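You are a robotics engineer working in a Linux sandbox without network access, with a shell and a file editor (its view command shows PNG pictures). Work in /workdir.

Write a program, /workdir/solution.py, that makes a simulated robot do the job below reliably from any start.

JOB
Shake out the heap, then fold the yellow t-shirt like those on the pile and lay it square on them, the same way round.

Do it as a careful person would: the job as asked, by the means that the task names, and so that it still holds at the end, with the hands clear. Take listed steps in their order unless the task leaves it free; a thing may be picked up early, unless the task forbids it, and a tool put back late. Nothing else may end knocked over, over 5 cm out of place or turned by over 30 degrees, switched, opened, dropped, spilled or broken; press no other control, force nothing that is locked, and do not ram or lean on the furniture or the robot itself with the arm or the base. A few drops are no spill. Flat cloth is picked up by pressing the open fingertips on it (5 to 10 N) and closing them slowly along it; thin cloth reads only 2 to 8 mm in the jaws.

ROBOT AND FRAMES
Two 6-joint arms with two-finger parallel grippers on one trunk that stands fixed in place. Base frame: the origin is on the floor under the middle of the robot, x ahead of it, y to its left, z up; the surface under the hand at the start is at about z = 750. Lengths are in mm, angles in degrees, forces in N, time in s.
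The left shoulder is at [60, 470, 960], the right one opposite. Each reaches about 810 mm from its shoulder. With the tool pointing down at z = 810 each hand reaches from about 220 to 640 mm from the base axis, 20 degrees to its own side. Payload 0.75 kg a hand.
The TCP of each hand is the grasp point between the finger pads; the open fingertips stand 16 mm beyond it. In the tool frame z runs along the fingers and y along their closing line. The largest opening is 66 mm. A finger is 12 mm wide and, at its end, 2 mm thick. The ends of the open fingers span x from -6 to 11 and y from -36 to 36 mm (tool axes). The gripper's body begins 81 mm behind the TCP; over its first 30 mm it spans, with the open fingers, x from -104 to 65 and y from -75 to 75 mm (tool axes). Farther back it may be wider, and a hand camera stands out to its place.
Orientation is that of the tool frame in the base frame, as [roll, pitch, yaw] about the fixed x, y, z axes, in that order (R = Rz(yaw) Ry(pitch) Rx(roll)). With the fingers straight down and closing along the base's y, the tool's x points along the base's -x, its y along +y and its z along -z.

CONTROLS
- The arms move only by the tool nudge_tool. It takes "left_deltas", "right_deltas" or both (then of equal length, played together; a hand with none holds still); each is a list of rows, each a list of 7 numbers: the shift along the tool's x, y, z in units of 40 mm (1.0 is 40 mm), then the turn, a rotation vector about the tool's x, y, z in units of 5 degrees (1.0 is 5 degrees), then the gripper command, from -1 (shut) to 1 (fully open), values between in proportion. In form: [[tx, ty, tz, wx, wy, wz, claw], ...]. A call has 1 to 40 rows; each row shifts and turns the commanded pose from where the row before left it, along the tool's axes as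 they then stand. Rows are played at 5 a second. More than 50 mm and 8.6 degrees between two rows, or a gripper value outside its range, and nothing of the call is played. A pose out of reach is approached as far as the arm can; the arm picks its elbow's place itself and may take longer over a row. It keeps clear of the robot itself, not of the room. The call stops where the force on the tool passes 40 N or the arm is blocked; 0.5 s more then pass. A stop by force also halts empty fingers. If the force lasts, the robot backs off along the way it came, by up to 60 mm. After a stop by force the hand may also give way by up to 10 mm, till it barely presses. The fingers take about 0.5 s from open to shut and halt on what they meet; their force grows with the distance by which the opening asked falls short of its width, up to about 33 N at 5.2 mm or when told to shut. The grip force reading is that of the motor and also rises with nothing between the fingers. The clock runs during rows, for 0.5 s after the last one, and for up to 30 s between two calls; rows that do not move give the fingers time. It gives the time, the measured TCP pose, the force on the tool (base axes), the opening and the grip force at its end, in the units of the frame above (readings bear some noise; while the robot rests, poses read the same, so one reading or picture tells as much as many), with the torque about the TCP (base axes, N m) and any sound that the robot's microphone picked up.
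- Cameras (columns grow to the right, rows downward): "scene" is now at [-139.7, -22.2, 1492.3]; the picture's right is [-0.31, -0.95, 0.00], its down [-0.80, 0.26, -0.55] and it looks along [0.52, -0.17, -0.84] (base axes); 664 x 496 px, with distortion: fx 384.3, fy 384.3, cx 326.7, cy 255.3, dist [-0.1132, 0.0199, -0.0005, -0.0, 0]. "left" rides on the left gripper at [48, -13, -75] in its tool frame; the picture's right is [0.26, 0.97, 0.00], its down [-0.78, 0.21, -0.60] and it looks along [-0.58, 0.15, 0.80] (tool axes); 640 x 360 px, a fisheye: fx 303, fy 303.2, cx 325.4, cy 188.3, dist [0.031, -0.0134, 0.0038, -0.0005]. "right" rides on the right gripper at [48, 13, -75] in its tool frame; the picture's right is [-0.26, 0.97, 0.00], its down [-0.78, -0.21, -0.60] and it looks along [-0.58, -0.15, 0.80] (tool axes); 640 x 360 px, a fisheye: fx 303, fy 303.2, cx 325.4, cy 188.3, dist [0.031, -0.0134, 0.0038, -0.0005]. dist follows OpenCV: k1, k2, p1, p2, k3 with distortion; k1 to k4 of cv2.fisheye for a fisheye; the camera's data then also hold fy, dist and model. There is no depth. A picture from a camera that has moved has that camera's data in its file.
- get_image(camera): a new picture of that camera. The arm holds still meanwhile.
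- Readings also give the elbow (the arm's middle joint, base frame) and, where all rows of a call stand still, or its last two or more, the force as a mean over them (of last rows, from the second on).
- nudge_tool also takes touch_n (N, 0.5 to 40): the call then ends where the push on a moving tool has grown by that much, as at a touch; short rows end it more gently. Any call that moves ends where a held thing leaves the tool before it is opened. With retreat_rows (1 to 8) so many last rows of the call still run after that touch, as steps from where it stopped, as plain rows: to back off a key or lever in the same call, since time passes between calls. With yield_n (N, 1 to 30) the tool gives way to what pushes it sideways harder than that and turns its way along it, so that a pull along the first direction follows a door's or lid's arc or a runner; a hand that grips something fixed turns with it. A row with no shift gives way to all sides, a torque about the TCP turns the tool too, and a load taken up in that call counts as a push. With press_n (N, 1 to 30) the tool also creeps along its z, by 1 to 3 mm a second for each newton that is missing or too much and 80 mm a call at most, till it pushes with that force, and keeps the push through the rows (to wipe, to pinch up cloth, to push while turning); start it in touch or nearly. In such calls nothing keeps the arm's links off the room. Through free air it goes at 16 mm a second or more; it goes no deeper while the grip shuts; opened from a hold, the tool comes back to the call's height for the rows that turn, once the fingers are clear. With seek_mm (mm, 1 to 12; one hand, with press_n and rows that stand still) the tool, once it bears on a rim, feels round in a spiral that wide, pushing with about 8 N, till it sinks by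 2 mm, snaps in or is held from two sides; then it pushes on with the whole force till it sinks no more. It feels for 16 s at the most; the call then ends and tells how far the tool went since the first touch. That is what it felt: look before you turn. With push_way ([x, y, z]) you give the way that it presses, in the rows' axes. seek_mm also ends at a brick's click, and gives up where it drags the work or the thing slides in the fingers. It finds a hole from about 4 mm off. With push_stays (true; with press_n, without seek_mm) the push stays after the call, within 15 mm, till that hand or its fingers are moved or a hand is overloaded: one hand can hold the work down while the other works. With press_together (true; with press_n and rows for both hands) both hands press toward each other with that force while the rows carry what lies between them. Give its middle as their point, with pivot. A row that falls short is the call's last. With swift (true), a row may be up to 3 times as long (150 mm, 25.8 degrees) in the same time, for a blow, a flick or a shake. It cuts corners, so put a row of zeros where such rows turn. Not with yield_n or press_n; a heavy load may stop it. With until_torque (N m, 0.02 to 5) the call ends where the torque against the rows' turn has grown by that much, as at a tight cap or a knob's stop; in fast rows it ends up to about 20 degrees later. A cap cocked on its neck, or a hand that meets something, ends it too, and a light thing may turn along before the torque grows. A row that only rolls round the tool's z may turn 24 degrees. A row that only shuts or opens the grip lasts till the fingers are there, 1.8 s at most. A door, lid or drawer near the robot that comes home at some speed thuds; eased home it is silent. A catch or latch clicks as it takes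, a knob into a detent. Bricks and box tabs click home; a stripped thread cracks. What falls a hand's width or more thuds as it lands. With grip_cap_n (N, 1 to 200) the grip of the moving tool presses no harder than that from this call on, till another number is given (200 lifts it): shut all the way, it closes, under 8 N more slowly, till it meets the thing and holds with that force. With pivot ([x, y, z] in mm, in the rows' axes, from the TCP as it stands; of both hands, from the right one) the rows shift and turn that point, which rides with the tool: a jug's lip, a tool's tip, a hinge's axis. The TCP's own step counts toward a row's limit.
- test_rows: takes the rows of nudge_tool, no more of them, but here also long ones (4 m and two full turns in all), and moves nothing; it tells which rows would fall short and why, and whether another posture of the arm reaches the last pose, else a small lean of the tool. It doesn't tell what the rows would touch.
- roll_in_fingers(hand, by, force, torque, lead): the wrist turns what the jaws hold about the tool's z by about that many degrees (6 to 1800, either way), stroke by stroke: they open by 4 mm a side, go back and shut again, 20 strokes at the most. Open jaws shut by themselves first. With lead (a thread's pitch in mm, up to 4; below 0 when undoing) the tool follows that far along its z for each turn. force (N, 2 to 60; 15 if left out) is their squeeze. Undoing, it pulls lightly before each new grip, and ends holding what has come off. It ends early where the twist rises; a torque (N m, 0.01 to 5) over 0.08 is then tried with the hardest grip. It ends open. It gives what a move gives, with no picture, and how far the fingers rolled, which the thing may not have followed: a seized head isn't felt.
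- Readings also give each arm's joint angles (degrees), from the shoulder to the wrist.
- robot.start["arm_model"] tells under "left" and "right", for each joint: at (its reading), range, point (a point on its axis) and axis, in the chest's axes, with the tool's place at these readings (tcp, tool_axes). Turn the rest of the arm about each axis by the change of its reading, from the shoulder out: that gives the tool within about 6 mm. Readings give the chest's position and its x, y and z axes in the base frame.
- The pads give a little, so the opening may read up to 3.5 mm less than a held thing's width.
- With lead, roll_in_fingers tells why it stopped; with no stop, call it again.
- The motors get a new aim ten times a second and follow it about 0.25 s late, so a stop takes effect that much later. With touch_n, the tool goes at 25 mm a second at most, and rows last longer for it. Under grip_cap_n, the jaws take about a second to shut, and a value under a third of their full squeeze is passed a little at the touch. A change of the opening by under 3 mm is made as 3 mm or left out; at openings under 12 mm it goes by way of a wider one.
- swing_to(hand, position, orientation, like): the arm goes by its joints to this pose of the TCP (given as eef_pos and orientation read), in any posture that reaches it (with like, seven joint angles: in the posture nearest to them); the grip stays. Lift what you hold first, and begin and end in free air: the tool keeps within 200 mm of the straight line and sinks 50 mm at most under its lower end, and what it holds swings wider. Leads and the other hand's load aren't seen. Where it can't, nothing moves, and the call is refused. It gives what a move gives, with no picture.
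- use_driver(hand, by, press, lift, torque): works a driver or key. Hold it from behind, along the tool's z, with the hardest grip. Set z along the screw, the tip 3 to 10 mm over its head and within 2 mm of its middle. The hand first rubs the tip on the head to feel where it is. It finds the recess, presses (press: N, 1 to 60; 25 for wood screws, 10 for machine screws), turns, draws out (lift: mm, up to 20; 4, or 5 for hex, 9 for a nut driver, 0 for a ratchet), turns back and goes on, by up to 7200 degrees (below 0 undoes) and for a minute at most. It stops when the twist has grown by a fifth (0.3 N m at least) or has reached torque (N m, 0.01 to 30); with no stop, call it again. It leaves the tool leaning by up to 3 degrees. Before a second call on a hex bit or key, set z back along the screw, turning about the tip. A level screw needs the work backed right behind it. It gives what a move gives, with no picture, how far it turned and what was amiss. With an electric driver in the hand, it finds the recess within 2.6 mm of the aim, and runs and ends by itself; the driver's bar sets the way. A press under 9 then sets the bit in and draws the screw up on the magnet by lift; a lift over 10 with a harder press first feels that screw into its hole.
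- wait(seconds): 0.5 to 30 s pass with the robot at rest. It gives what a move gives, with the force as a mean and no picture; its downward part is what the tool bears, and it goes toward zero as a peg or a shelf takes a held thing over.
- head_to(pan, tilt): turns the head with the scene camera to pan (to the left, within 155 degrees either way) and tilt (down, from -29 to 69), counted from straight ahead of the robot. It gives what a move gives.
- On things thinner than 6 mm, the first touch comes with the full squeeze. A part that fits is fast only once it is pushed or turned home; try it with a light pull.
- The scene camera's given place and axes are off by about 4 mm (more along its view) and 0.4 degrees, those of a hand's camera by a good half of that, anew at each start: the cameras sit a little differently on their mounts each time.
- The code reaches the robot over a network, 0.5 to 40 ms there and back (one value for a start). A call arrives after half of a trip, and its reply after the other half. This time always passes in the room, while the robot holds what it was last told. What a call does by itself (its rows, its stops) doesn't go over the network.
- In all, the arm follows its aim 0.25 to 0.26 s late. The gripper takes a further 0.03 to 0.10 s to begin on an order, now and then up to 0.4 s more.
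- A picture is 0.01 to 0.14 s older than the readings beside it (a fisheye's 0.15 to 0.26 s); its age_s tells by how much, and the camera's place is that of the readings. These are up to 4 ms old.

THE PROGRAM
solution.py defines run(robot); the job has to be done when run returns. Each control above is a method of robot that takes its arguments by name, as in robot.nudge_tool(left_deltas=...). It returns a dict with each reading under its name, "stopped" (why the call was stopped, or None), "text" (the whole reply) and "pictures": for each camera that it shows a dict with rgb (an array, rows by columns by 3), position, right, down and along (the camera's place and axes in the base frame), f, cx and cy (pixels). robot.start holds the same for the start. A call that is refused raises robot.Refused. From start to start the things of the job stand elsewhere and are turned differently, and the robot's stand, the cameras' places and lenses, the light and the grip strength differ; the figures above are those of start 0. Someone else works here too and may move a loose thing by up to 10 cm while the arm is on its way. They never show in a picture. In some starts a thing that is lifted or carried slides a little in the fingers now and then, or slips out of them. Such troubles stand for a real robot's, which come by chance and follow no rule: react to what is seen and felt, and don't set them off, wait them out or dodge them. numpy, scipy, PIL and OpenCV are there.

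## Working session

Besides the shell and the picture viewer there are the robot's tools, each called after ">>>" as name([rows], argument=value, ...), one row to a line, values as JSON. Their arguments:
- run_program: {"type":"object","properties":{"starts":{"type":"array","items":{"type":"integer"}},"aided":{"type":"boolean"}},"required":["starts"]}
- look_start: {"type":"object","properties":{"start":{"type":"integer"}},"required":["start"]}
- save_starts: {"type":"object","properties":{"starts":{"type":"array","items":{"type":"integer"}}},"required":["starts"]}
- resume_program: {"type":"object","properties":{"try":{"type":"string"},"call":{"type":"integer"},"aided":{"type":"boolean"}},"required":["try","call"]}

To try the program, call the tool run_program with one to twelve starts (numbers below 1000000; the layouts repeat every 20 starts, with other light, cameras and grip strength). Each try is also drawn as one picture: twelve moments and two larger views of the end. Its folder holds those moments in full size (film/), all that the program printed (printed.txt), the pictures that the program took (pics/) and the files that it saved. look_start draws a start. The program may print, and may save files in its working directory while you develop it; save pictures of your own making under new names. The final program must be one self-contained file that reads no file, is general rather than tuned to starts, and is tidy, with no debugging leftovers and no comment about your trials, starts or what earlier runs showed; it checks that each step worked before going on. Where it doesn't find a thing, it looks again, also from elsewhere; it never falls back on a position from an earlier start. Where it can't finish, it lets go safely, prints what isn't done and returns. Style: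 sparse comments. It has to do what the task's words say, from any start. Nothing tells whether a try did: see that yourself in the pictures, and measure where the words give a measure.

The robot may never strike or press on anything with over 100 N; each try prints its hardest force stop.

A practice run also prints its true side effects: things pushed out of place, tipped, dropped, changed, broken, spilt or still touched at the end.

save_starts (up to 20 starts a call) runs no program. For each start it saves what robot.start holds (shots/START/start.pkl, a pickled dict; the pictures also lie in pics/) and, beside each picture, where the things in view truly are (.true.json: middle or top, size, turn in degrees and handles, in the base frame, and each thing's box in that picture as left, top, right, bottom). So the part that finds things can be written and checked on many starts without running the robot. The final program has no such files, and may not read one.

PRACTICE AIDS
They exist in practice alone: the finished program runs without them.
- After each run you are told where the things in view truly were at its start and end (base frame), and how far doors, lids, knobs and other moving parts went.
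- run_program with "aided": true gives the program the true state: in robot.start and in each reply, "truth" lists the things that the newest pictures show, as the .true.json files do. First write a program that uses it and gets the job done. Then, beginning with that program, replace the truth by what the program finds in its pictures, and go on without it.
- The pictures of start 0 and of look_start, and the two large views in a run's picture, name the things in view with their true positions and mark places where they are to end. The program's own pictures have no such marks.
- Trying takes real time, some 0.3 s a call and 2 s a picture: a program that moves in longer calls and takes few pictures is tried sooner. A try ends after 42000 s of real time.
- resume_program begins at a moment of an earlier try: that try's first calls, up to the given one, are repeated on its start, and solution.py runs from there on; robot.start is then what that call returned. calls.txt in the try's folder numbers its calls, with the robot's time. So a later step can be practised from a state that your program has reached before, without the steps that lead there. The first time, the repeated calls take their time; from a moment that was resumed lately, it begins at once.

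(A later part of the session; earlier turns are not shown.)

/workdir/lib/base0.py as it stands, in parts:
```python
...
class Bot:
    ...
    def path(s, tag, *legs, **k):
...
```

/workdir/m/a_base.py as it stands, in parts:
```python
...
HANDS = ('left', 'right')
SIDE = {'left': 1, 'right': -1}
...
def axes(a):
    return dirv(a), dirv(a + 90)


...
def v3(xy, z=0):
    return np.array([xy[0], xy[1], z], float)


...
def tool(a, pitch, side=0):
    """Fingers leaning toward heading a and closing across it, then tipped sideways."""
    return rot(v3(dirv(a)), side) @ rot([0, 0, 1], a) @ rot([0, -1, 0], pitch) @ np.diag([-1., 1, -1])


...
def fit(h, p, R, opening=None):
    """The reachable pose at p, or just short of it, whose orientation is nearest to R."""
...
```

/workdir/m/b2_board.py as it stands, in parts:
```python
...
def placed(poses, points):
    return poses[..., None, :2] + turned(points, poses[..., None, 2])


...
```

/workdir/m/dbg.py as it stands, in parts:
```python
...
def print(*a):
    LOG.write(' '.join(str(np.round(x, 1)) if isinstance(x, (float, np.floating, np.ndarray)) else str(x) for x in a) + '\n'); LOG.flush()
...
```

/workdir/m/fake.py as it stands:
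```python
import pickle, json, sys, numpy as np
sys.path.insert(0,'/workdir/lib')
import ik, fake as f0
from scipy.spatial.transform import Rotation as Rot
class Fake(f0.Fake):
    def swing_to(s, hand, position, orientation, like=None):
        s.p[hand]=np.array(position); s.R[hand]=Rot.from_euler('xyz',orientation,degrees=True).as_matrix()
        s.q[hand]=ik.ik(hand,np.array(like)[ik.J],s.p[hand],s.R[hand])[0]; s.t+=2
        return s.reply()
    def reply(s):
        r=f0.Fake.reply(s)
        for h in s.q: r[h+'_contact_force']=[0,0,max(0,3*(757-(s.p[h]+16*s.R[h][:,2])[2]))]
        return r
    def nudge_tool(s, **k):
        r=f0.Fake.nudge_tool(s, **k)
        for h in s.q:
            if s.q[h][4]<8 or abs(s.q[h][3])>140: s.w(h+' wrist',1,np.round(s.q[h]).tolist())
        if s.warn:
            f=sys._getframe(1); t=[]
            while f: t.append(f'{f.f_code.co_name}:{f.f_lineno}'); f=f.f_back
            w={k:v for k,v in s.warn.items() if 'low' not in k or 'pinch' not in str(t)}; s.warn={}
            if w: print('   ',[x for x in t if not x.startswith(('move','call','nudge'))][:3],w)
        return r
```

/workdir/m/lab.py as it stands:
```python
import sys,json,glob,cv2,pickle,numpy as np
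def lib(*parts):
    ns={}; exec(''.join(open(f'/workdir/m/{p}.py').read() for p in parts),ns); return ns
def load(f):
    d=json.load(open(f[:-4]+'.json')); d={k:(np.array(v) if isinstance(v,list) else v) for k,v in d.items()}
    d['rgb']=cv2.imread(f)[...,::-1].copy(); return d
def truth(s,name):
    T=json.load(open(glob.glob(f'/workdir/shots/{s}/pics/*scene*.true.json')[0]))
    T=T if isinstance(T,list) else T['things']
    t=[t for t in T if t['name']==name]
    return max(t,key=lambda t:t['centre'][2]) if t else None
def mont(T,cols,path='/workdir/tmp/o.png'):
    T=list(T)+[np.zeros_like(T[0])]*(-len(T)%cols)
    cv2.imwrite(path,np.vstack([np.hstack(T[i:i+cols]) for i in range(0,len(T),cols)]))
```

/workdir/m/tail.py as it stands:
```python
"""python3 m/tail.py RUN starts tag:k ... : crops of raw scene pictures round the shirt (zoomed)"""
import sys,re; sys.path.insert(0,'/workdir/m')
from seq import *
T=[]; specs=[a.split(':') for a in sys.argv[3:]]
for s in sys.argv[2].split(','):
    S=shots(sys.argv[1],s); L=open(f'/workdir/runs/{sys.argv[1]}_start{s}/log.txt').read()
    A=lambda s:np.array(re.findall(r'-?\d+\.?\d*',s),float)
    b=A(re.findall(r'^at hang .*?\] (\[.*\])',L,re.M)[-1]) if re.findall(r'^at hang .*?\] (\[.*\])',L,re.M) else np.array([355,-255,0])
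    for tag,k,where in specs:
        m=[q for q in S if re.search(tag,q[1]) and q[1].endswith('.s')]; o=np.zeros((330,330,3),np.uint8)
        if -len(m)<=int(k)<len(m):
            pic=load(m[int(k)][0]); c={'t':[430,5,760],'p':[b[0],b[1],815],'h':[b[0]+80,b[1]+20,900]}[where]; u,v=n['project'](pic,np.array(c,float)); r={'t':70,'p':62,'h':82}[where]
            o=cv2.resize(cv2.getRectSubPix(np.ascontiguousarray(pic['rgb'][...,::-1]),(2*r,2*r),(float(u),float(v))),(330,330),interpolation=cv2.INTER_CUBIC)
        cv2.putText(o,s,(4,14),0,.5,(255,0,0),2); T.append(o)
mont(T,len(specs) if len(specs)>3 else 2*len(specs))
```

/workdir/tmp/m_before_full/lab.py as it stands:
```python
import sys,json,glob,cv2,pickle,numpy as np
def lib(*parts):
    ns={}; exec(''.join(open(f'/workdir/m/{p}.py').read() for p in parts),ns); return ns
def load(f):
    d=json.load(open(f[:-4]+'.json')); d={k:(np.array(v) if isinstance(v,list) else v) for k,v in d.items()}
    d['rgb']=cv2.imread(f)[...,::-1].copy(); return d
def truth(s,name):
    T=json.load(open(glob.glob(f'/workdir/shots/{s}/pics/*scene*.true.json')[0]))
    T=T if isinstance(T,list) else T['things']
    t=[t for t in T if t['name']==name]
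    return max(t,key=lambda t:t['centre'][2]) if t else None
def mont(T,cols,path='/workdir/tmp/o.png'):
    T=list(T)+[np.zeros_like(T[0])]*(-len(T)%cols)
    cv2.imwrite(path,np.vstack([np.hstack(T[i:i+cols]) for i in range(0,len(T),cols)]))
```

```bash
cd /workdir && python3 m/res.py 042 && ls runs/042_start200 runs/042_start200/film
```

```text
042_start200 neck [117.   4.] centre [5. 6.] top 848.0 pile on board [ 1. -1.] 0.0
042_start201 neck [114.   6.] centre [4. 4.] top 845.0 pile on board [ 0. -1.] 0.0
042_start202 neck [114. -22.] centre [ 4. -4.] top 843.0 pile on board [ 1. -2.] 1.0
042_start203 neck [119. -29.] centre [14.  5.] top 848.0 pile on board [ 0. -1.] 1.0
042_start204 neck [119.  14.] centre [-3. 16.] top 843.0 pile on board [ 1. -1.] 0.0
042_start205 neck [117.   6.] centre [8. 5.] top 851.0 pile on board [-0. -1.] 1.0
042_start206 neck [106.  20.] centre [-12.   4.] top 843.0 pile on board [ 0. -2.] 0.0
042_start207 neck [117.  14.] centre [10. 10.] top 844.0 pile on board [ 1. -1.] 1.0
042_start208 neck [96.  8.] centre [-18.  -5.] top 859.0 pile on board [ 1. -1.] 1.0
042_start209 neck [121.   9.] centre [19.  6.] top 845.0 pile on board [ 0. -2.] 1.0
042_start211 neck [105.  38.] centre [-1. 14.] top 839.0 pile on board [-0. -1.] 0.0
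042_start212 neck [121.   1.] centre [13.  6.] top 844.0 pile on board [ 0. -1.] 0.0
runs/042_start200:
calls.txt
film
film.png
log.txt
pics
printed.txt
solution.py

runs/042_start200/film:
00_0s.png
01_18s.png
02_41s.png
03_58s.png
04_77s.png
05_89s.png
06_102s.png
07_110s.png
08_128s.png
09_143s.png
10_160s.png
11_167s.png
```

View /workdir/tmp/o.png

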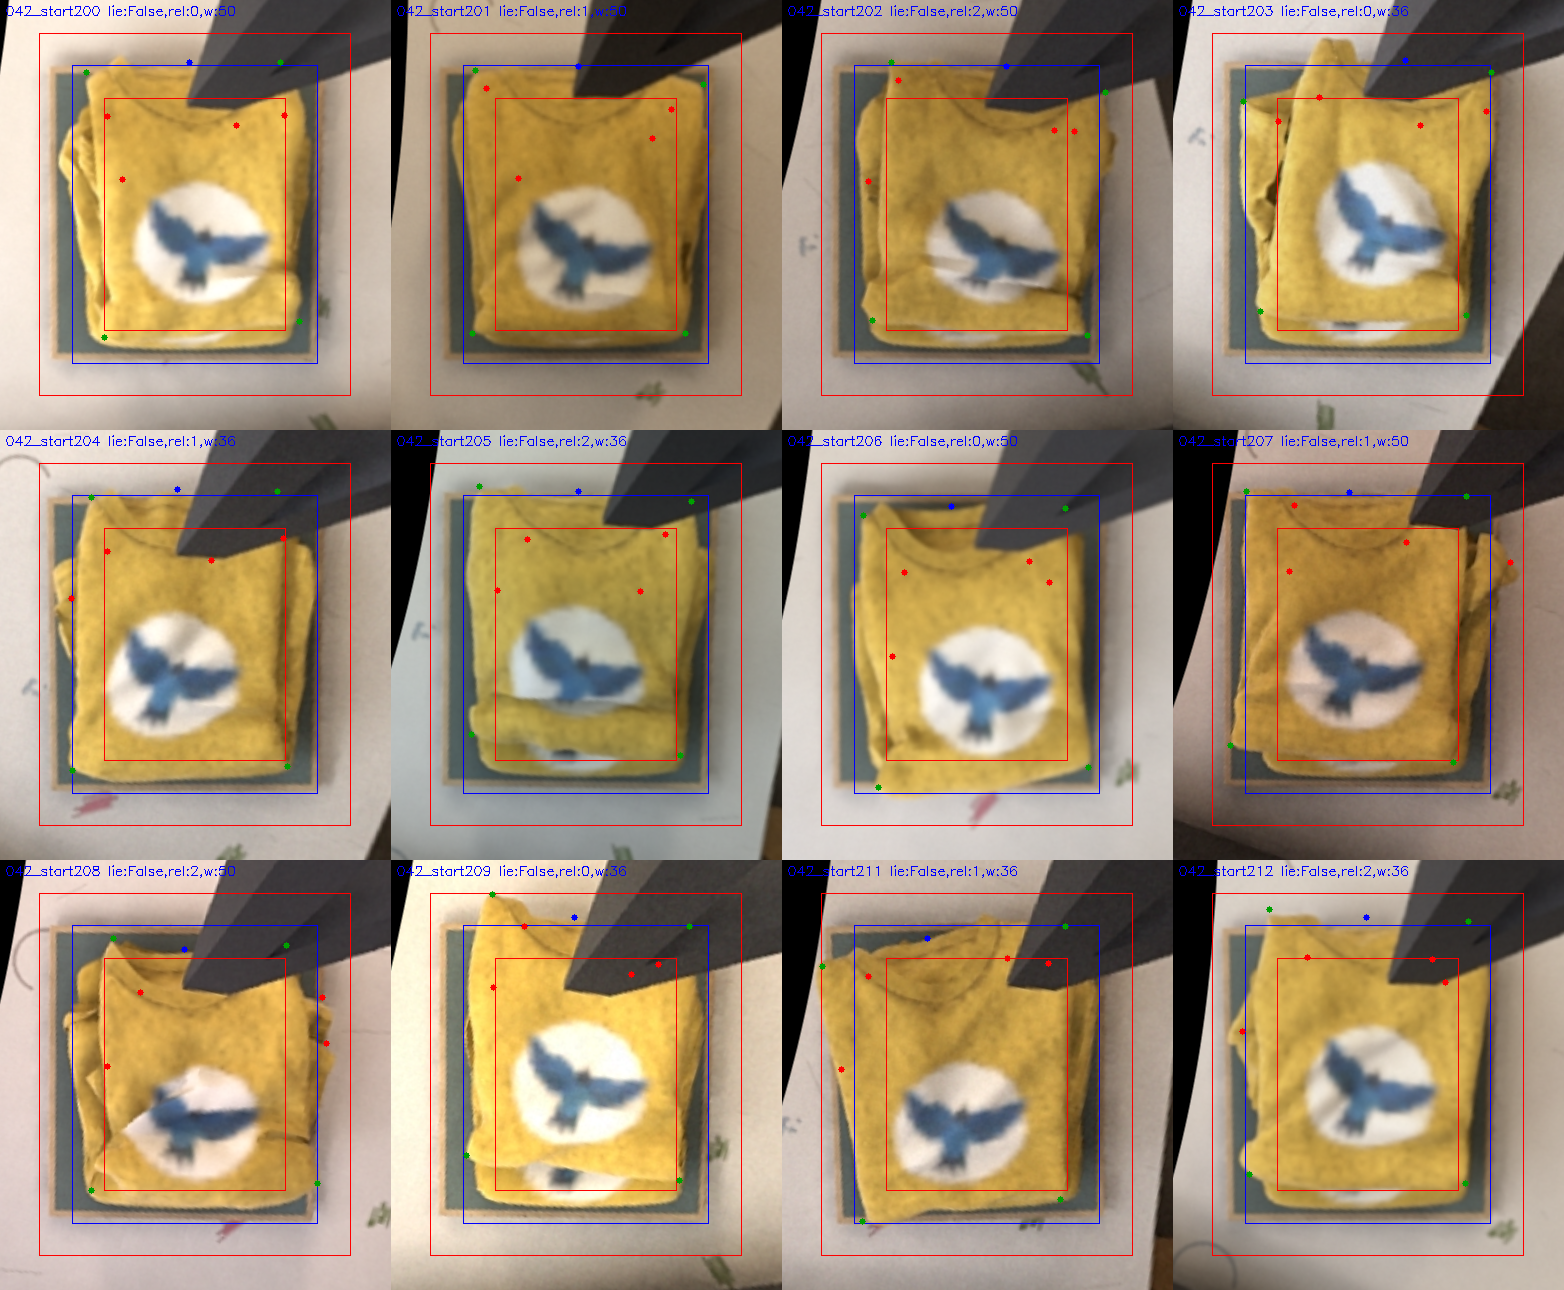

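```bash
cd /workdir && for s in 200 201 202 203 204 205 206 207 208 209 211 212; do echo == $s; grep -E "^(SHORT|at hang|packet|size|Trying|Not done)" runs/042_start$s/log.txt | tail -12; done
```

```text
== 200
packet [297.1  10.1] 4.5 held [199.4  54.3 199.3 -54.2] error [-10.   -1.2  -4.2   0.9]
at hang [ 397.  -276.    20.5] [ 397.  -276.    20.5]
size [190.1 213.5] print 1624
== 201
packet [289.    0.6] 1.2 held [199.7  65.1 201.6 -65. ] error [-2.8 -1.7  5.2 -1.4]
at hang [ 406.  -285.    34.5] [ 406. -285.   34.]
SHORT left 9 [ 282.8 -277.4  817.7]
SHORT left 3 [ 281.2 -278.5  833.7]
SHORT left 27 [ 243.9 -303.6  829.7]
size [202.  218.2] print 2038
== 202
packet [300.5  20. ] -1.0 held [199.5  63.3 202.2 -60.6] error [ 2.  -2.3  2.5 -1. ]
at hang [ 381.  -290.    21.5] [ 381.  -290.    21.5]
size [196. 218.] print 1570
== 203
packet [306.4  12.7] 1.1 held [197.5  56.2 200.1 -54.3] error [-1.   2.7  1.5 -1.8]
at hang [ 370.  -253.     5.5] [ 370.  -253.     5.5]
size [190. 226.] print 145
Not done: the shirt does not lie square on the pile
== 204
packet [294.7  14.7] -0.8 held [200.4  60.  202.7 -59. ] error [ 5.8 -2.9  2.6  5. ]
at hang [ 424.  -286.    29.5] [ 424.  -286.    29.5]
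SHORT left 12 [ 346.6 -261.2  823.2]
SHORT left 18 [ 313.2 -278.3  815.9]
SHORT left 12 [ 311.4 -279.3  831.9]
SHORT left 24 [ 272.3 -301.5  827.9]
size [200. 214.] print 1610
== 205
packet [300.3 -12.6] 0.2 held [190.6  65.  204.6 -58.9] error [-0.3 -2.2 -4.3  5.6]
at hang [ 418.  -271.    20.5] [ 418.  -271.    20.5]
size [184. 214.] print 1857
== 206
packet [290.2 -12.1] 8.2 held [200.9  59.4 206.6 -60.5] error [-0.5  1.  -6.   0.4]
at hang [ 457.  -266.    27.5] [ 457.  -266.    27.5]
size [176.5 219. ] print 1880
== 207
packet [311.   33.5] -6.2 held [199.8  67.4 198.1 -64.8] error [-6.8  2.8  0.9  7.2]
at hang [ 363.  -256.     2.5] [ 363.  -256.     2.5]
size [207.4 220.7] print 1726
== 208
packet [290.9  -9.5] -1.3 held [191.1  59.7 200.7 -57.3] error [ 8.1 -9.7 -0.6  2.4]
SHORT left 3 [ 555.1 -168.8 1026.1]
at hang [ 438. -263.   17.] [ 438.  -263.    16.5]
Trying again: stopped in row 3 (left hand): the arm was blocked; the commanded pose is now the measured one
Trying again: stopped in row 4 (left hand): the arm was blocked; the commanded pose is now the measured one
packet [296.6  -9.7] 3.5 held [195.   61.4 193.3 -64.3] error [ 8.4 -3.7  2.8 -0.5]
at hang [ 437. -262.   21.] [ 437. -262.   21.]
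size [196. 204.] print 1023
Not done: the shirt does not lie square on the pile
== 209
packet [305.1  16.5] 0.2 held [193.7  55.7 198.8 -55.8] error [10.9 -0.9  4.4 -4.3]
at hang [ 377.  -256.    10.5] [ 377.  -256.    10.5]
size [184. 230.] print 2015
== 211
packet [284.8  15. ] -0.7 held [200.   61.4 206.4 -58.3] error [-5.6 -1.8  0.7  7.6]
at hang [ 390.  -281.    27.5] [ 390.  -281.    27.5]
SHORT left 15 [ 224.1 -286.9  830.4]
size [210.8 220.6] print 1777
== 212
packet [299.3  -9.9] -1.9 held [206.7  64.7 208.7 -62.3] error [19.7  2.4 11.6 -0.2]
at hang [ 448. -289.   32.] [ 448. -289.   32.]
SHORT left 21 [ 372.5 -260.   822.9]
SHORT left 30 [ 341.2 -282.3  822.1]
size [202.1 224.4] print 1720
```

```bash
cd /workdir && awk '/^packet/{f=1} f' runs/042_start211/log.txt | grep -v "^    T " | head -70; grep -n -B3 -A6 "blocked" runs/042_start208/log.txt | cut -c1-260 | head -80
```

```text
packet [284.8  15. ] -0.7 held [200.   61.4 206.4 -58.3] error [-5.6 -1.8  0.7  7.6]
#111 nudge_tool turn_onto_pile<twice<fold_and_lay dt 115 06:03 clock 143.1 stop None
    l [350, 80, 1019] lag [-2, -1, -11] F [0, 0, -6] w 8.6 q [39, 55, -67]
    r [357, -43, 1023] lag [-2, 0, -13] F [1, 1, -4] w 7.5 q [20, 68, -46]
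#112 nudge_tool turn_onto_pile<twice<fold_and_lay dt 112 06:05 clock 146.2 stop None
    l [470, -158, 1030] lag [0, 1, -5] F [-7, 15, -2] w 8.3 q [-19, 40, 1]
    r [538, -264, 1032] lag [-1, 4, -10] F [14, 4, 2] w 7.3 q [33, 85, -112]
#113 get_image turn_onto_pile<twice<fold_and_lay.s dt 3 06:05 clock None stop None
at hang [ 390.  -281.    27.5] [ 390.  -281.    27.5]
#114 nudge_tool turn_onto_pile<twice<fold_and_lay dt 52 06:06 clock 147.8 stop None
    l [469, -161, 971] lag [-2, -3, 1] F [2, -5, 3] w 8.3 q [-16, 41, -1]
    r [536, -266, 974] lag [-3, 2, -3] F [6, 2, 2] w 7.3 q [34, 76, -119]
#115 get_image turn_onto_pile<twice<fold_and_lay.s dt 2 06:06 clock None stop None
#116 nudge_tool turn_onto_pile<twice<fold_and_lay dt 59 06:07 clock 149.4 stop None
    l [431, -180, 909] lag [-1, 0, -3] F [-8, 20, -1] w 8.3 q [-16, 43, 3]
    r [495, -287, 914] lag [-2, 3, -7] F [10, 3, -2] w 7.3 q [35, 68, -126]
#117 get_image turn_onto_pile<twice<fold_and_lay.s dt 2 06:07 clock None stop None
#118 nudge_tool turn_onto_pile<twice<fold_and_lay dt 126 06:09 clock 151.2 stop None
    l [349, -226, 861] lag [3, -1, 3] F [-1, 1, 4] w 8.3 q [-15, 38, 14]
    r [409, -333, 859] lag [-2, 4, -3] F [8, 2, -2] w 7.3 q [35, 60, -135]
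#119 get_image turn_onto_pile<twice<fold_and_lay.s dt 4 06:09 clock None stop None
#120 nudge_tool turn_onto_pile<twice<fold_and_lay dt 77 06:11 clock 152.3 stop None
    l [317, -245, 826] lag [15, 2, 6] F [-3, 17, 6] w 8.3 q [-17, 33, 22]
    r [364, -354, 826] lag [-1, 5, -2] F [7, 2, -3] w 7.3 q [35, 56, -140]
#121 get_image turn_onto_pile<twice<fold_and_lay.s dt 3 06:11 clock None stop None
#122 get_image turn_onto_pile<twice<fold_and_lay.l dt 7 06:11 clock None stop None
#123 get_image turn_onto_pile<twice<fold_and_lay.r dt 6 06:11 clock None stop None
#124 nudge_tool turn_onto_pile<twice<fold_and_lay dt 69 06:12 clock 153.8 stop None
    l [277, -266, 823] lag [11, -1, 4] F [4, -6, 4] w 63.7 q [-8, 27, 22]
    r [339, -367, 824] lag [-1, 4, -2] F [5, 1, -4] w 64.5 q [31, 58, -137]
#125 get_image turn_onto_pile<twice<fold_and_lay.l dt 3 06:12 clock None stop None
#126 get_image turn_onto_pile<twice<fold_and_lay.r dt 5 06:12 clock None stop None
SHORT left 15 [ 224.1 -286.9  830.4]
#127 nudge_tool turn_onto_pile<twice<fold_and_lay dt 67 06:13 clock 155.5 stop None
    l [225, -273, 829] lag [4, -1, -2] F [-3, 7, 4] w 63.7 q [29, 33, 7]
    r [298, -388, 837] lag [0, 5, -1] F [6, 1, -3] w 64.5 q [29, 59, -139]
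#128 nudge_tool turn_onto_pile<twice<fold_and_lay dt 31 06:14 clock 156.4 stop None
    l [219, -271, 893] lag [-2, 2, -27] F [0, 0, -5] w 63.7 q [31, 38, 9]
    r [293, -390, 922] lag [-5, 3, -5] F [0, 1, -5] w 64.5 q [26, 76, -130]
#129 nudge_tool park<turn_onto_pile<twice dt 7 06:14 clock 158.8 stop None
    l [285, 498, 1026] lag [-5, -2, -4] F [-5, -1, -4] w 45.8 q [1, 88, -18]
    r [285, -500, 1026] lag [-5, 0, -4] F [-4, -1, -3] w 46.5 q [1, 87, -19]
#130 get_image survey<slide_board<push_back.s dt 2 06:14 clock None stop None
board [ 390.  -281.    27.5] true [ 388. -277.   28.]
goal back [ 425.  -396.     9.5] plan [ 388. -147.  298.] [ 470. -269.  277.] off 107.1
#131 nudge_tool stroke<slide_board<push_back dt 12 06:14 clock 163.5 stop None
    r [379, -122, 758] lag [2, 3, 5] F [1, 1, 2] w 63.4 q [-14, 61, -56]
#132 nudge_tool stroke<slide_board<push_back dt 27 06:15 clock 165.8 stop None
    r [466, -254, 749] lag [-4, 12, -4] F [6, 8, -4] w 63.4 q [-14, 59, -57]
#133 nudge_tool stroke<slide_board<push_back dt 11 06:15 clock 166.6 stop None
    r [463, -257, 749] lag [-8, 21, -4] F [6, 13, -3] w 63.4 q [-14, 58, -57]
#134 nudge_tool stroke<slide_board<push_back dt 17 06:15 clock 168.1 stop None
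    r [465, -250, 920] lag [-3, -4, -11] F [1, 0, -4] w 63.4 q [-12, 85, -61]
#135 nudge_tool park<stroke<slide_board dt 3 06:15 clock 169.5 stop None
    l [286, 499, 1027] lag [-4, -1, -3] F [-3, -1, -2] w 45.8 q [1, 88, -18]
    r [292, -499, 1027] lag [2, 1, -3] F [5, -1, 3] w 46.0 q [1, 87, -19]
#136 get_image survey<slide_board<push_back.s dt 2 06:15 clock None stop None
board [ 426.  -400.     5.5] true [ 424. -395.    6.]
#137 get_image survey<check_pile.s dt 1 06:15 clock None stop None
board [ 426.  -400.     5.5] true [ 424. -395.    6.]
#138 nudge_tool check_pile dt 3 06:15 clock 171.4 stop None
    r [407, -376, 1128] lag [-3, -3, -2] F [-8, -1, -5] w 65.8 q [17, 104, 94]
#139 get_image check_pile.r dt 1 06:15 clock None stop None
#140 nudge_tool park<check_pile dt 2 06:15 clock 172.8 stop None
    l [286, 499, 1027] lag [-4, -1, -3] F [-2, -1, 0] w 45.8 q [1, 88, -18]
    r [290, -498, 1028] lag [0, 2, -2] F [5, 0, 3] w 46.3 q [1, 88, -17]
size [210.8 220.6] print 1777
#141 get_image inspect.s dt 1 06:15 clock None stop None
END folded t-shirt [424.0, -396.0, 793.0] -84.0
END folded t-shirt [428.0, -390.0, 772.0] -85.0
352-#126 get_image turn_onto_pile<twice<fold_and_lay.s dt 4 06:10 clock None stop None
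353-    T [[529, -237, 868], [575, -293, 885], [579, -273, 914], [558, -204, 936]] [595.0, -235.0, 850.0] 0.1 1063.0 | c [559.0, -235.0, 964.0] [[565, -315, 945], [620, -272, 872], [525, -142, 1003], [506, -201, 872]]
354-at hang [ 438. -263.   17.] [ 438.  -263.    16.5]
355:#127 nudge_tool turn_onto_pile<twice<fold_and_lay dt 67 06:11 clock 155.6 stop stopped in row 3 (left hand): the arm was blocked; the commanded pose is now the measured one
356-    TEXT left hand out of reach, approached as far as the arm can: row 2 (row 2: joint 6 at its end (1 is at the shoulder); short by 6.0 mm and 4.0 degrees)
357-    TEXT stops so far: 1
358:    TEXT stopped in row 3 (left hand): the arm was blocked; the commanded pose is now the measured one
359-    l [557, -167, 1004] lag [2, 1, 43] F [6, 0, 4] w 8.1 q [151, 7, -164]
360-    r [581, -278, 1000] lag [-3, 4, 30] F [-6, -1, -2] w 7.8 q [31, 78, -106]
361:Trying again: stopped in row 3 (left hand): the arm was blocked; the commanded pose is now the measured one
362-Traceback (most recent call last):
363-  File "solution.py", line 948, in twice
364-    return step(*args)
365-  File "solution.py", line 1175, in turn_onto_pile
366-    arms.move(dict(at(self.board, 134, 0, 770, 1, 18), step=20))
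367-    ~~~~~~~~~^^^^^^^^^^^^^^^^^^^^^^^^^^^^^^^^^^^^^^^^^^^^^^^^^^^
368-  File "solution.py", line 184, in move
369-    raise Trouble(stop or 'a move fell short')
370:<run_path>.Trouble: stopped in row 3 (left hand): the arm was blocked; the commanded pose is now the measured one
371-
372:#128 nudge_tool set_down<twice<fold_and_lay dt 48 06:12 clock 156.7 stop stopped in row 4 (left hand): the arm was blocked; the commanded pose is now the measured one
373-    TEXT stops so far: 2
374:    TEXT stopped in row 4 (left hand): the arm was blocked; the commanded pose is now the measured one
375-    l [549, -128, 1017] lag [249, -225, 217] F [-5, 12, 2] w 8.1 q [161, 5, -164]
376-    r [575, -235, 1014] lag [275, -219, 214] F [-12, -4, -4] w 7.8 q [32, 72, -92]
377:Trying again: stopped in row 4 (left hand): the arm was blocked; the commanded pose is now the measured one
378-Traceback (most recent call last):
379-  File "solution.py", line 948, in twice
380-    return step(*args)
381-  File "solution.py", line 1175, in turn_onto_pile
382-    arms.move(dict(at(self.board, 134, 0, 770, 1, 18), step=20))
383-    ~~~~~~~~~^^^^^^^^^^^^^^^^^^^^^^^^^^^^^^^^^^^^^^^^^^^^^^^^^^^
384-  File "solution.py", line 184, in move
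385-    raise Trouble(stop or 'a move fell short')
386:<run_path>.Trouble: stopped in row 3 (left hand): the arm was blocked; the commanded pose is now the measured one
387-
388-During handling of the above exception, another exception occurred:
389-
390-Traceback (most recent call last):
391-  File "solution.py", line 1227, in fold_and_lay
392-    return self.twice(self.turn_onto_pile, a)
--
399-    ~~~~~~~~~^^^^^^^^^^^^^^^^^^^^^^^^^^^^^^^^^^^^^^^^^^^^^^^^^^^^^^^^^^^^^^^^^
400-  File "solution.py", line 184, in move
401-    raise Trouble(stop or 'a move fell short')
402:<run_path>.Trouble: stopped in row 4 (left hand): the arm was blocked; the commanded pose is now the measured one
403-
404-#129 nudge_tool set_down<fold_and_lay dt 48 06:13 clock 157.8 stop None
405-    TEXT left hand out of reach, approached as far as the arm can: row 2 (row 2: the arm can't take that pose from this posture; short by 32.0 mm and 4.0 degrees)
406-    TEXT stops so far: 2
407-    l [546, -99, 1023] lag [246, -194, 223] F [5, -13, -6] w 7.8 q [154, 1, -156]
408-    r [569, -175, 1039] lag [269, -160, 239] F [14, 3, 2] w 7.8 q [32, 63, -72]
```

```bash
cd /workdir && cat m/seq.py | head -30; python3 m/tail.py 042 200,202,203,207,211 '^turn_onto:1:h' '^turn_onto:2:h' '^turn_onto:3:p' '^turn_onto:4:p' 'push_back:0:p'
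```

```text
"""python3 m/seq.py RUN starts tags : top views of scene pictures with true marks"""
import sys,re,ast; sys.path.insert(0,'/workdir/m')
from lab import *
n=lib('a_base','b_vis')
def shots(run,s):
    d=f'/workdir/runs/{run}_start{s}'; L=open(d+'/log.txt').read().split('\n'); G=[]
    for i,l in enumerate(L):
        if re.match(r'#\d+ get_image',l):
            m=re.match(r'    T (\[\[.*\]\]) (\[.*?\])',L[i+1]); G.append((l.split()[2],m and (np.array(ast.literal_eval(m[1])),np.array(ast.literal_eval(m[2])))))
    F=sorted(glob.glob(d+'/pics/*.png')); F=F[len(F)-len(G):]
    return [(f,g,t) for f,(g,t) in zip(F,G)]
def view(f,t,z,x=(700,190),y=(270,-270),k=.8):
    U,V=np.meshgrid(np.arange(x[0],x[1],-1/k),np.arange(y[0],y[1],-1/k),indexing='ij')
    im=n['sample'](load(f),np.dstack([U,V]),z)[...,::-1].astype(np.uint8).copy()
    if t:
        for p,c in [(q,(0,0,255)) for q in t[0]]+[(t[1],(255,0,0))]:
            cv2.circle(im,(int((y[0]-p[1])*k),int((x[0]-p[0])*k)),3,c,-1)
    return im
if __name__=='__main__':
    run=sys.argv[1]; T=[]; specs=[a.split(':') for a in sys.argv[3:]]
    for s in sys.argv[2].split(','):
        S=shots(run,s)
        for tag,k,z,*w in specs:
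            m=[q for q in S if re.search(tag,q[1]) and q[1].endswith('.s')]
            w=int(w[0]) if w else 270
            im=view(m[int(k)][0],m[int(k)][2],int(z),y=(w,-w)) if -len(m)<=int(k)<len(m) else np.zeros((408,int(w*1.6),3),np.uint8)
            cv2.putText(im,s,(4,14),0,.5,(255,0,0),2); T.append(im)
    per=len(specs); rows=[np.hstack(T[i:i+per]) for i in range(0,len(T),per)]
    mont(rows,max(1,2100//rows[0].shape[1]))
```

View /workdir/tmp/o.png

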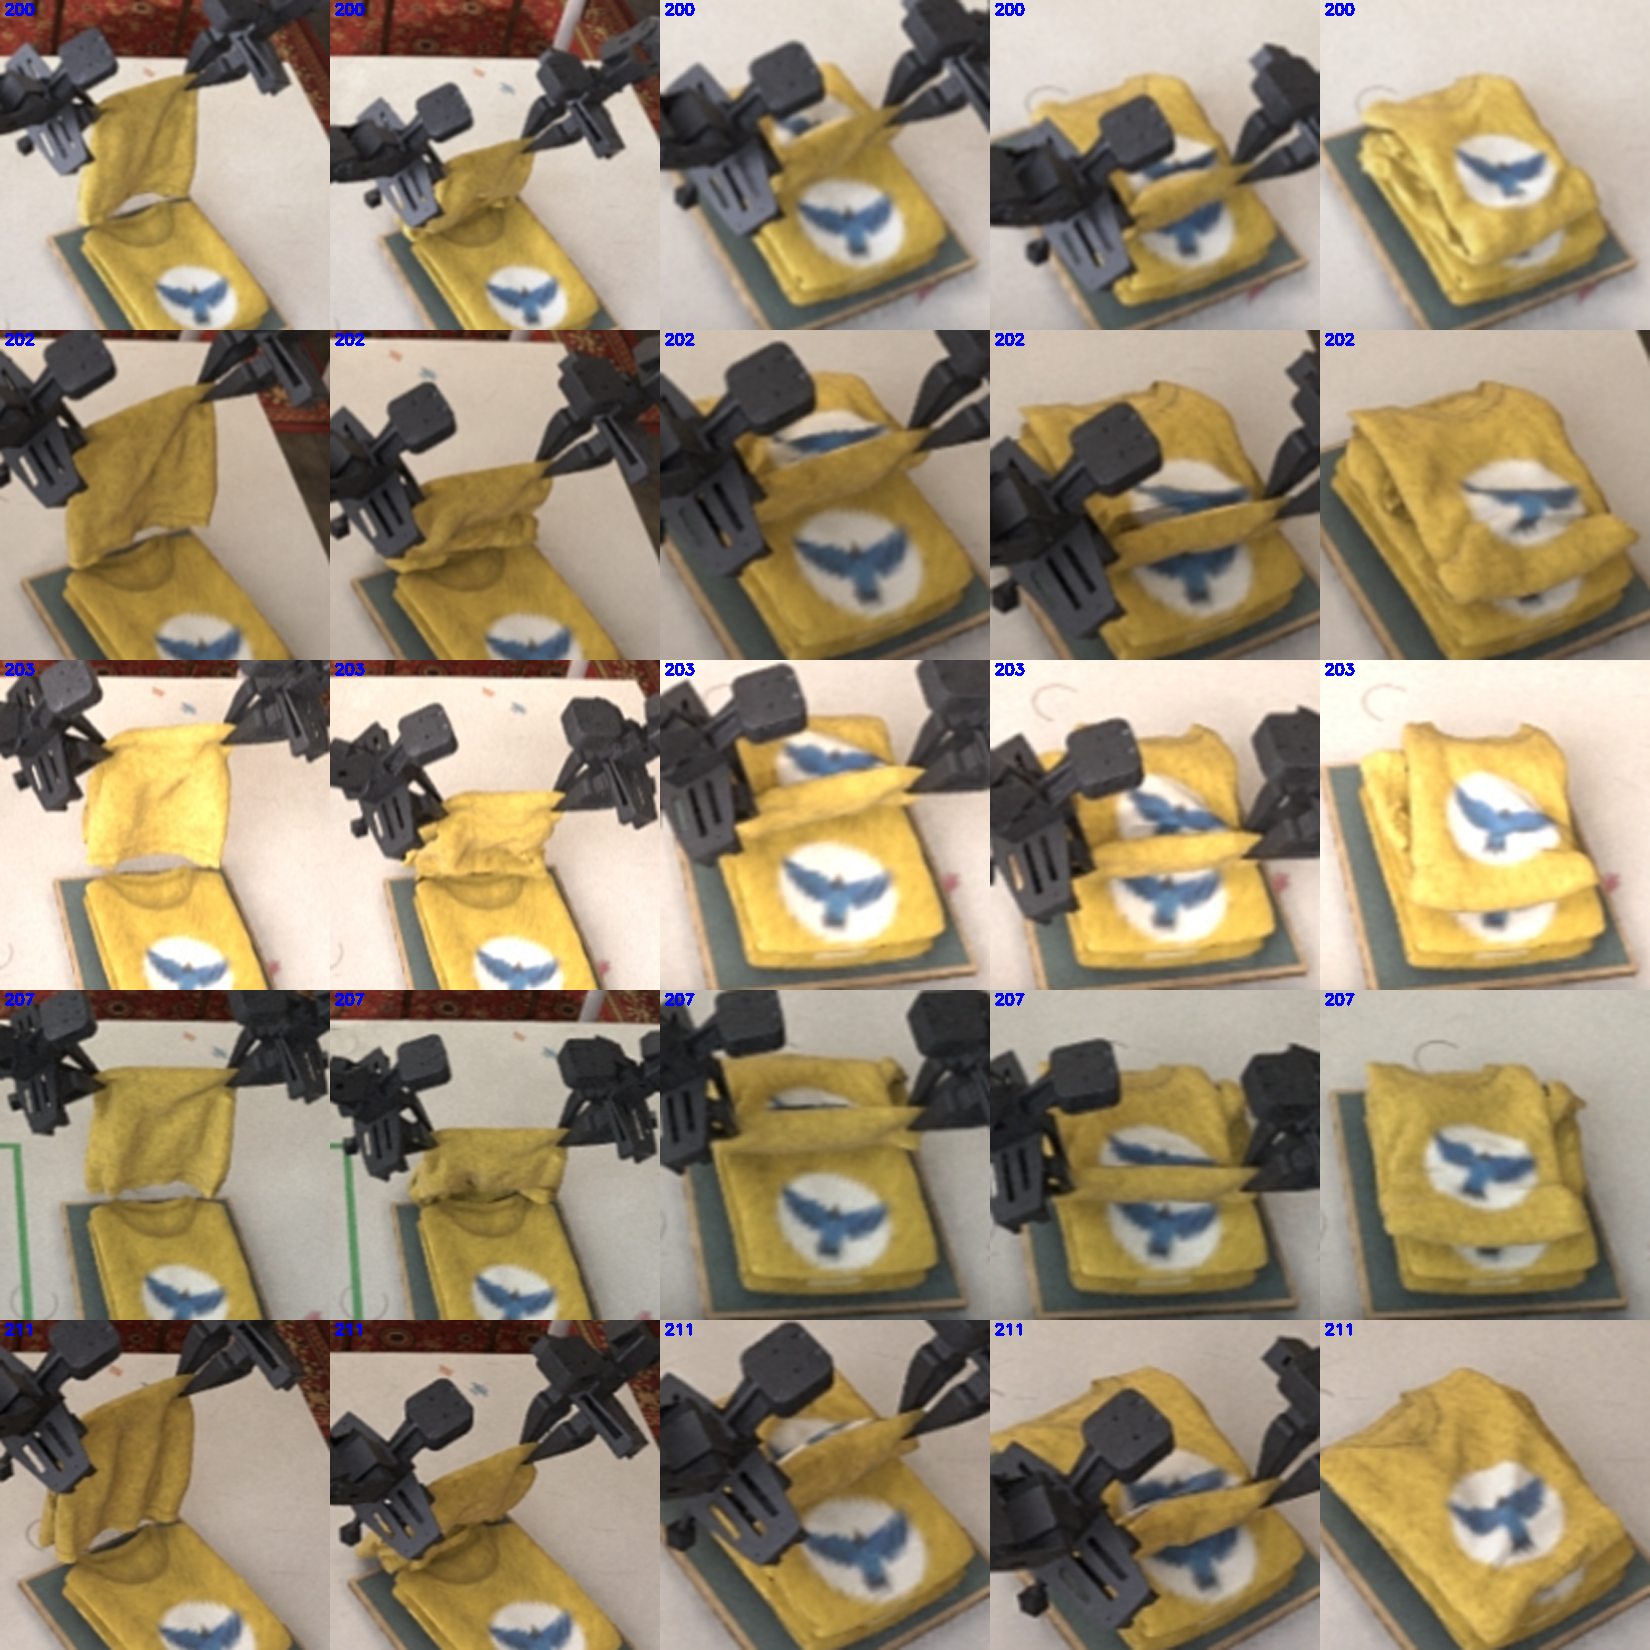

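```bash
cd /workdir && cat m/t_plan.py; cat m/lab.py; nproc; cat m/dry.py
```

```text
import sys,time; sys.path.insert(0,'/workdir/m')
from lab import *
n=lib('a_base','b_vis','b2_board','c_push'); globals().update({k:v for k,v in n.items() if not k.startswith('__')})
H=[(400,-417,-9),(457,-375,25),(427,-331,-31),(419,-434,29),(455,-352,25),(435,-306,-3),(497,-311,-27),(371,-382,16),(467,-337,-3),(382,-352,-4),None,(423,-391,10),(418,-234,27),(470,-339,23),(382,-438,10),(484,-300,30),(493,-348,-14),(407,-327,3),(503,-329,-17),(401,-466,-1)]
HEM = np.array([632., 5])
FLAT_SHIRT = np.array([(10, 165), (-270, 165), (-290, 205), (-430, 205),(-430, -205), (-290, -205), (-270, -165), (10, -165)])
PACKET=np.array([(-110,95),(-370,95),(-370,-95),(-110,-95)])
n.update(eval('dict('+sys.argv[2]+')')); only=list(map(int,sys.argv[3:]))
table=clearance(1-((GRID[...,1]>-640)&(GRID[...,0]<900)&(GRID[...,0]>195)).astype(np.uint8))
flat,pack,none=clearance_of(HEM+FLAT_SHIRT),clearance_of(HEM+PACKET),clearance(np.zeros(GRID.shape[:2],np.uint8))
rng=np.random.default_rng(1); N=int(sys.argv[1])
for s,h in enumerate(H):
    if not h or only and s not in only: continue
    home=np.array(h,float); t=time.time()
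    S=Slider(table_mask(load(sorted(glob.glob(f'/workdir/runs/*_start{s}/pics/00[1-4]_scene.png'))[-1])),home); dt=time.time()-t
    Vr=S.values[Slider.aside]
    R=[]
    for k in range(N):
        b=home.copy(); log=[]; cnt=[]; ends=[]
        for goal,cl in ((Slider.aside,none),(Slider.near,pack),(Slider.back,none)):
            for c in range(8):
                K=S.plan(b+rng.normal(0,[2,2,.5]),goal,cl,[])
                if K is None: break
                d=K[-1,2]-K[0,2]; L=np.linalg.norm(K[-1,:2]-K[0,:2]); b=np.r_[K[-1,:2]+turned(b[:2]-K[0,:2],d)+rng.normal(0,5+L/60,2),b[2]+d+rng.normal(0,2.5)]
                log.append(f"[off {off_radial(K[0]):.0f} p{14*can_push(K,14).all()} -> {b.round().astype(int).tolist()}]")
            cnt.append(c); ends.append(b.copy()); log.append('|')
        R.append((sum(cnt),stretch_of_left(ends[1]),astray(b,home),flat(placed(ends[0],RIM)).min()))
        if k==0 or astray(b,home)>.9 or stretch_of_left(ends[1])>800: first=" ".join(log)
    R=np.array(R); print(s,h,f'dt {dt:.1f} V {read(Vr,home[None])[0]:.1f} strokes {R[:,0].mean():.1f} max {R[:,0].max():.0f} stretch {R[:,1].mean():.0f} max {R[:,1].max():.0f} bad {((R[:,2]>.9)|(R[:,1]>805)).mean():.2f} astray {R[:,2].mean():.2f} max {R[:,2].max():.2f} room {R[:,3].min():.0f}'+(' '+first if only else ''))
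import sys,json,glob,cv2,pickle,numpy as np
def lib(*parts):
    ns={}; exec(''.join(open(f'/workdir/m/{p}.py').read() for p in parts),ns); return ns
def load(f):
    d=json.load(open(f[:-4]+'.json')); d={k:(np.array(v) if isinstance(v,list) else v) for k,v in d.items()}
    d['rgb']=cv2.imread(f)[...,::-1].copy(); return d
def truth(s,name):
    T=json.load(open(glob.glob(f'/workdir/shots/{s}/pics/*scene*.true.json')[0]))
    T=T if isinstance(T,list) else T['things']
    t=[t for t in T if t['name']==name]
    return max(t,key=lambda t:t['centre'][2]) if t else None
def mont(T,cols,path='/workdir/tmp/o.png'):
    T=list(T)+[np.zeros_like(T[0])]*(-len(T)%cols)
    cv2.imwrite(path,np.vstack([np.hstack(T[i:i+cols]) for i in range(0,len(T),cols)]))
2
import sys,os,importlib.util; sys.path[:0]=['/workdir','/workdir/m']
os.chdir('/workdir/tmp')
sp=importlib.util.spec_from_file_location('fk','/workdir/m/fake.py'); fk=importlib.util.module_from_spec(sp); sp.loader.exec_module(fk)
import solution as so, numpy as np, cv2, time
def place(q,o,a): return np.array(o)+q[:,:1]*so.dirv(a)+q[:,1:]*so.dirv(a+90)
def sym(L): return np.array(L+[(u,-v) for u,v in L[::-1]],float)
AFTER_A=sym([(0,157),(-170,157),(-190,230),(-270,230)])
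FLAT=sym([(0,157),(-260,157),(-300,230),(-370,210),(-432,50)])
STRIP=sym([(0,69),(-412,92),(-428,50),(-415,1)])
PACK=sym([(-152,95),(-352,88),(-371,50),(-358,1)])
real=so.shirt_mask
for s in map(int,sys.argv[1:]):
    f=fk.Fake(s); st={'k':0}; rng=np.random.default_rng(s); A=rng.uniform(-4,4); O=so.HEM+rng.uniform(-10,10,2)+[6,0]
    def sm(pic,pile,z):
        if st['k']==0: return real(pic,st['b0'],z)
        q={1:place(AFTER_A,(520,80),rng.uniform(-1,1)-15),2:place(FLAT,O,A),3:place(STRIP,O,A),4:place(PACK,O,A)}[st['k']]
        m=np.zeros((len(so.XS),len(so.YS)),np.uint8); cv2.fillPoly(m,[so.to_px(q).astype(np.int32)],1); return m
    so.shirt_mask=sm; so.hand_offset=lambda *a:np.zeros(6); so.find_tip=lambda pic,g,w,z:g
    def board(pic=None,last=None):
        t=[t for t in f.truth if t['name']=='shirt board'][0]; return np.array([*t['centre'][:2],so.wrap(t['yaw']+90)])
    so.find_board=board; st['b0']=board()
    def stroke(arms,K,o=so.__dict__.setdefault('o_stroke',so.stroke)):
        o(arms,K); b=board(); d=K[-1,2]-K[0,2]; c=K[-1,:2]+so.turned(b[:2]-K[0,:2],d)+rng.normal(0,7,2); d+=rng.normal(0,3)
        print('   stroke',st['k'],np.round(b),'->',np.round(c),round(b[2]+d),'left',round(so.stretch_of_left(np.r_[c,b[2]+d])))
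        for t in f.truth[1:]: t['centre'][:2]=c; t['yaw']=b[2]+d-90
    so.stroke=stroke
    def stage(name,k):
        o=so.__dict__.setdefault('o_'+name,getattr(so.Job,name))
        def g(self,*a,**kw):
            if name=='fold_half': st['k']=3
            r=o(self,*a,**kw); st['k']=k; return r
        setattr(so.Job,name,g)
    for name,k in (("hang",1),("shake_by_hem",2),("fold_half",4)): stage(name,k)
    so.Job.stretch=lambda self,m,z,p,slack,span:(self.arms.move(so.pair(m,230 if span>300 else 152,z,p)),230 if span>300 else 152)[1]; so.table_mask=lambda p:((so.GRID[...,1]>-620)&(so.GRID[...,0]<900)).astype(np.uint8); so.Arms.width=lambda s,h:max(s.state[h+'_gripper_width'],7)
    t0=time.time(); so.run(f); print(s,'time',round(f.t),'cpu',round(time.time()-t0),[l.strip().split(', in ')[-1] for l in open('log.txt') if 'SHORT' in l or 'Not done' in l or 'again' in l or 'File' in l]); os.system('cp log.txt last.txt'); so.LOG.truncate(0); so.LOG.seek(0)
```

```bash
cd /workdir && cat > m/t_lean.py <<'E'
import sys; sys.path.insert(0,'/workdir/m')
from lab import *
n=lib('a_base','b_vis','b2_board','c_push'); globals().update({k:v for k,v in n.items() if not k.startswith('__')})
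n['print']=lambda *a:None
B=[(397,-276,20),(406,-285,34),(370,-253,5),(457,-266,27),(390,-281,27),(438,-263,17),(367,-265,23),(352,-243,10),(365,-255,15),(380,-262,15)]
def hand(h,a,side): return tool(a-SIDE[h]*90,35+7*SIDE[h],SIDE[h]*side)
for b in B:
    b=np.array(b,float); print(b)
    for h in HANDS:
        o=[]
        for u,z,side in ((134,1035,18),(134,970,18),(88,914,15),(-5,854,9),(-55,824,6),(-83,824,0),(-130,836,0),(-83,822,25),(-83,820,40),(-120,832,40)):
            p=v3(placed(b,np.array([[u,SIDE[h]*67.]]))[0],z); R=hand(h,b[2],side)
            try:
                q,R2,_=fit(h,p,R); rv=np.degrees(Rot.from_matrix(R2@R.T).as_rotvec()); e,nn=axes(b[2])
                o.append('%3d/%3d%s'%(rv[:2]@e,rv[:2]@nn,'!' if np.linalg.norm(q-p)>1 else ' '))
            except Trouble: o.append('  xxx   ')
        print('  ',h[0],' '.join(o))
E
python3 m/t_lean.py; python3 m/t_plan.py 12 "X=1"
```

```text
[ 397. -276.   20.]
   l -24/  0  -18/  0   -9/  0   -4/  3   -3/  2   -3/  1   -4/  3   -6/ 18   -6/ 35   -6/ 35 
   r   0/  0    0/  0    0/  0    0/  0    0/  0    0/  0    0/  0    2/  3    0/  0    0/  0 
[ 406. -285.   34.]
   l -18/  8  -11/  0   -9/  2  -12/  5  -15/ 21! -17/ 16!  -4/ 43! -14/ 51! -17/ 59!   xxx   
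   r   0/  0    0/  0    0/  0    0/  0    0/  0    0/  0    0/  0    3/  4    0/  0    0/  0 
[ 370. -253.    5.]
   l -21/-14  -18/ -8   -9/  0    0/  0    0/  0    0/  0    0/  0    5/  8   12/ 18   16/  7 
   r   0/  0    0/  0    0/  0    0/  0    0/  0    0/  0    0/  0    0/  1   -4/ 15   -6/ 23 
[ 457. -266.   27.]
   l -27/ -1  -21/ -1  -15/  1  -11/  1  -14/  7  -15/  4  -17/  5  -20/ 21  -19/ 46  -20/ 47 
   r  -2/ -2    0/  0    0/  0    0/  0    0/  0    0/  0    0/  0    0/  0    0/  0    0/  0 
[ 390. -281.   27.]
   l -17/  2  -11/  1   -7/  2   -6/  4   -8/  4   -9/  7   -6/ 27! -12/ 29  -11/ 48   -3/ 65!
   r   0/  0    0/  0    0/  0    0/  0    0/  0    0/  0    0/  0    0/  3    0/  0    0/  0 
[ 438. -263.   17.]
   l -33/ -7  -27/ -6  -17/  0   -7/  3   -3/  1   -3/  2   -1/  0   -1/  0   -5/  5   -4/  6 
   r   0/  0    0/  0    0/  0    0/  0    0/  0    0/  0    0/  0    0/  0    0/  0    0/  0 
[ 367. -265.   23.]
   l -11/  0   -5/  1    0/  1    0/  0    0/  0    0/  0   -1/  1   -2/ 17   -4/ 35    2/ 55!
   r   0/  0    0/  0    0/  0    0/  0    0/  0    0/  0    0/  0    0/  3    0/  0    5/  2 
[ 352. -243.   10.]
   l -13/ -2   -8/  0    0/  0    0/  0    0/  0    0/  0    0/  0   11/  4   18/ 15   15/  9 
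   r   0/  0    0/  0    0/  0    0/  0    0/  0    0/  0    0/  0    0/  1   -2/ 15    0/ 26 
[ 365. -255.   15.]
   l -15/  1   -9/  2   -1/  1    0/  0    0/  0    0/  0    0/  0    8/  8   10/ 21    7/ 16 
   r   0/  0    0/  0    0/  0    0/  0    0/  0    0/  0    0/  0    0/  1    4/  6    1/ 17 
[ 380. -262.   15.]
   l -19/ -1  -13/ -1   -5/  0    0/  0    0/  0    0/  0    0/  0    5/ 10    2/ 29    2/ 25 
   r   0/  0    0/  0    0/  0    0/  0    0/  0    0/  0    0/  0    0/  1    1/  1   -1/ 15 
0 (400, -417, -9) dt 2.3 V 2.3 strokes 2.0 max 2 stretch 756 max 777 bad 0.00 astray 0.24 max 0.53 room 78
1 (457, -375, 25) dt 2.2 V 2.2 strokes 2.0 max 2 stretch 765 max 774 bad 0.00 astray 0.22 max 0.32 room 52
2 (427, -331, -31) dt 2.1 V 9.5 strokes 6.8 max 12 stretch 771 max 789 bad 0.00 astray 0.61 max 0.81 room 8
3 (419, -434, 29) dt 2.2 V 2.6 strokes 2.2 max 5 stretch 765 max 780 bad 0.00 astray 0.28 max 0.54 room 106
4 (455, -352, 25) dt 2.1 V 2.3 strokes 2.2 max 3 stretch 766 max 786 bad 0.00 astray 0.19 max 0.31 room 28
5 (435, -306, -3) dt 2.0 V 4.3 strokes 3.2 max 4 stretch 772 max 790 bad 0.00 astray 0.50 max 0.64 room 28
6 (497, -311, -27) dt 2.0 V 11.8 strokes 8.1 max 13 stretch 774 max 793 bad 0.00 astray 0.64 max 0.81 room 14
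7 (371, -382, 16) dt 2.3 V 2.6 strokes 2.2 max 3 stretch 773 max 793 bad 0.00 astray 0.23 max 0.53 room 66
8 (467, -337, -3) dt 2.3 V 4.1 strokes 3.3 max 4 stretch 768 max 777 bad 0.00 astray 0.49 max 0.67 room 10
9 (382, -352, -4) dt 2.1 V 2.4 strokes 2.2 max 3 stretch 766 max 780 bad 0.00 astray 0.28 max 0.54 room 24
11 (423, -391, 10) dt 2.2 V 2.2 strokes 2.1 max 3 stretch 758 max 767 bad 0.00 astray 0.17 max 0.30 room 84
12 (418, -234, 27) dt 2.0 V 3.5 strokes 3.6 max 6 stretch 777 max 787 bad 0.00 astray 0.25 max 0.43 room 20
13 (470, -339, 23) dt 2.0 V 2.7 strokes 2.2 max 3 stretch 778 max 788 bad 0.00 astray 0.23 max 0.43 room 18
14 (382, -438, 10) dt 2.4 V 2.4 strokes 2.1 max 3 stretch 761 max 784 bad 0.00 astray 0.30 max 0.46 room 122
15 (484, -300, 30) dt 2.0 V 4.3 strokes 2.6 max 4 stretch 787 max 796 bad 0.00 astray 0.35 max 0.65 room 30
16 (493, -348, -14) dt 2.1 V 7.1 strokes 5.5 max 11 stretch 787 max 828 bad 0.08 astray 0.54 max 0.81 room 47
17 (407, -327, 3) dt 2.2 V 2.7 strokes 2.1 max 3 stretch 771 max 784 bad 0.00 astray 0.22 max 0.34 room 10
18 (503, -329, -17) dt 2.0 V 8.7 strokes 6.6 max 11 stretch 777 max 795 bad 0.00 astray 0.58 max 0.74 room 8
19 (401, -466, -1) dt 2.4 V 2.4 strokes 2.1 max 3 stretch 751 max 765 bad 0.00 astray 0.30 max 0.51 room 144
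```

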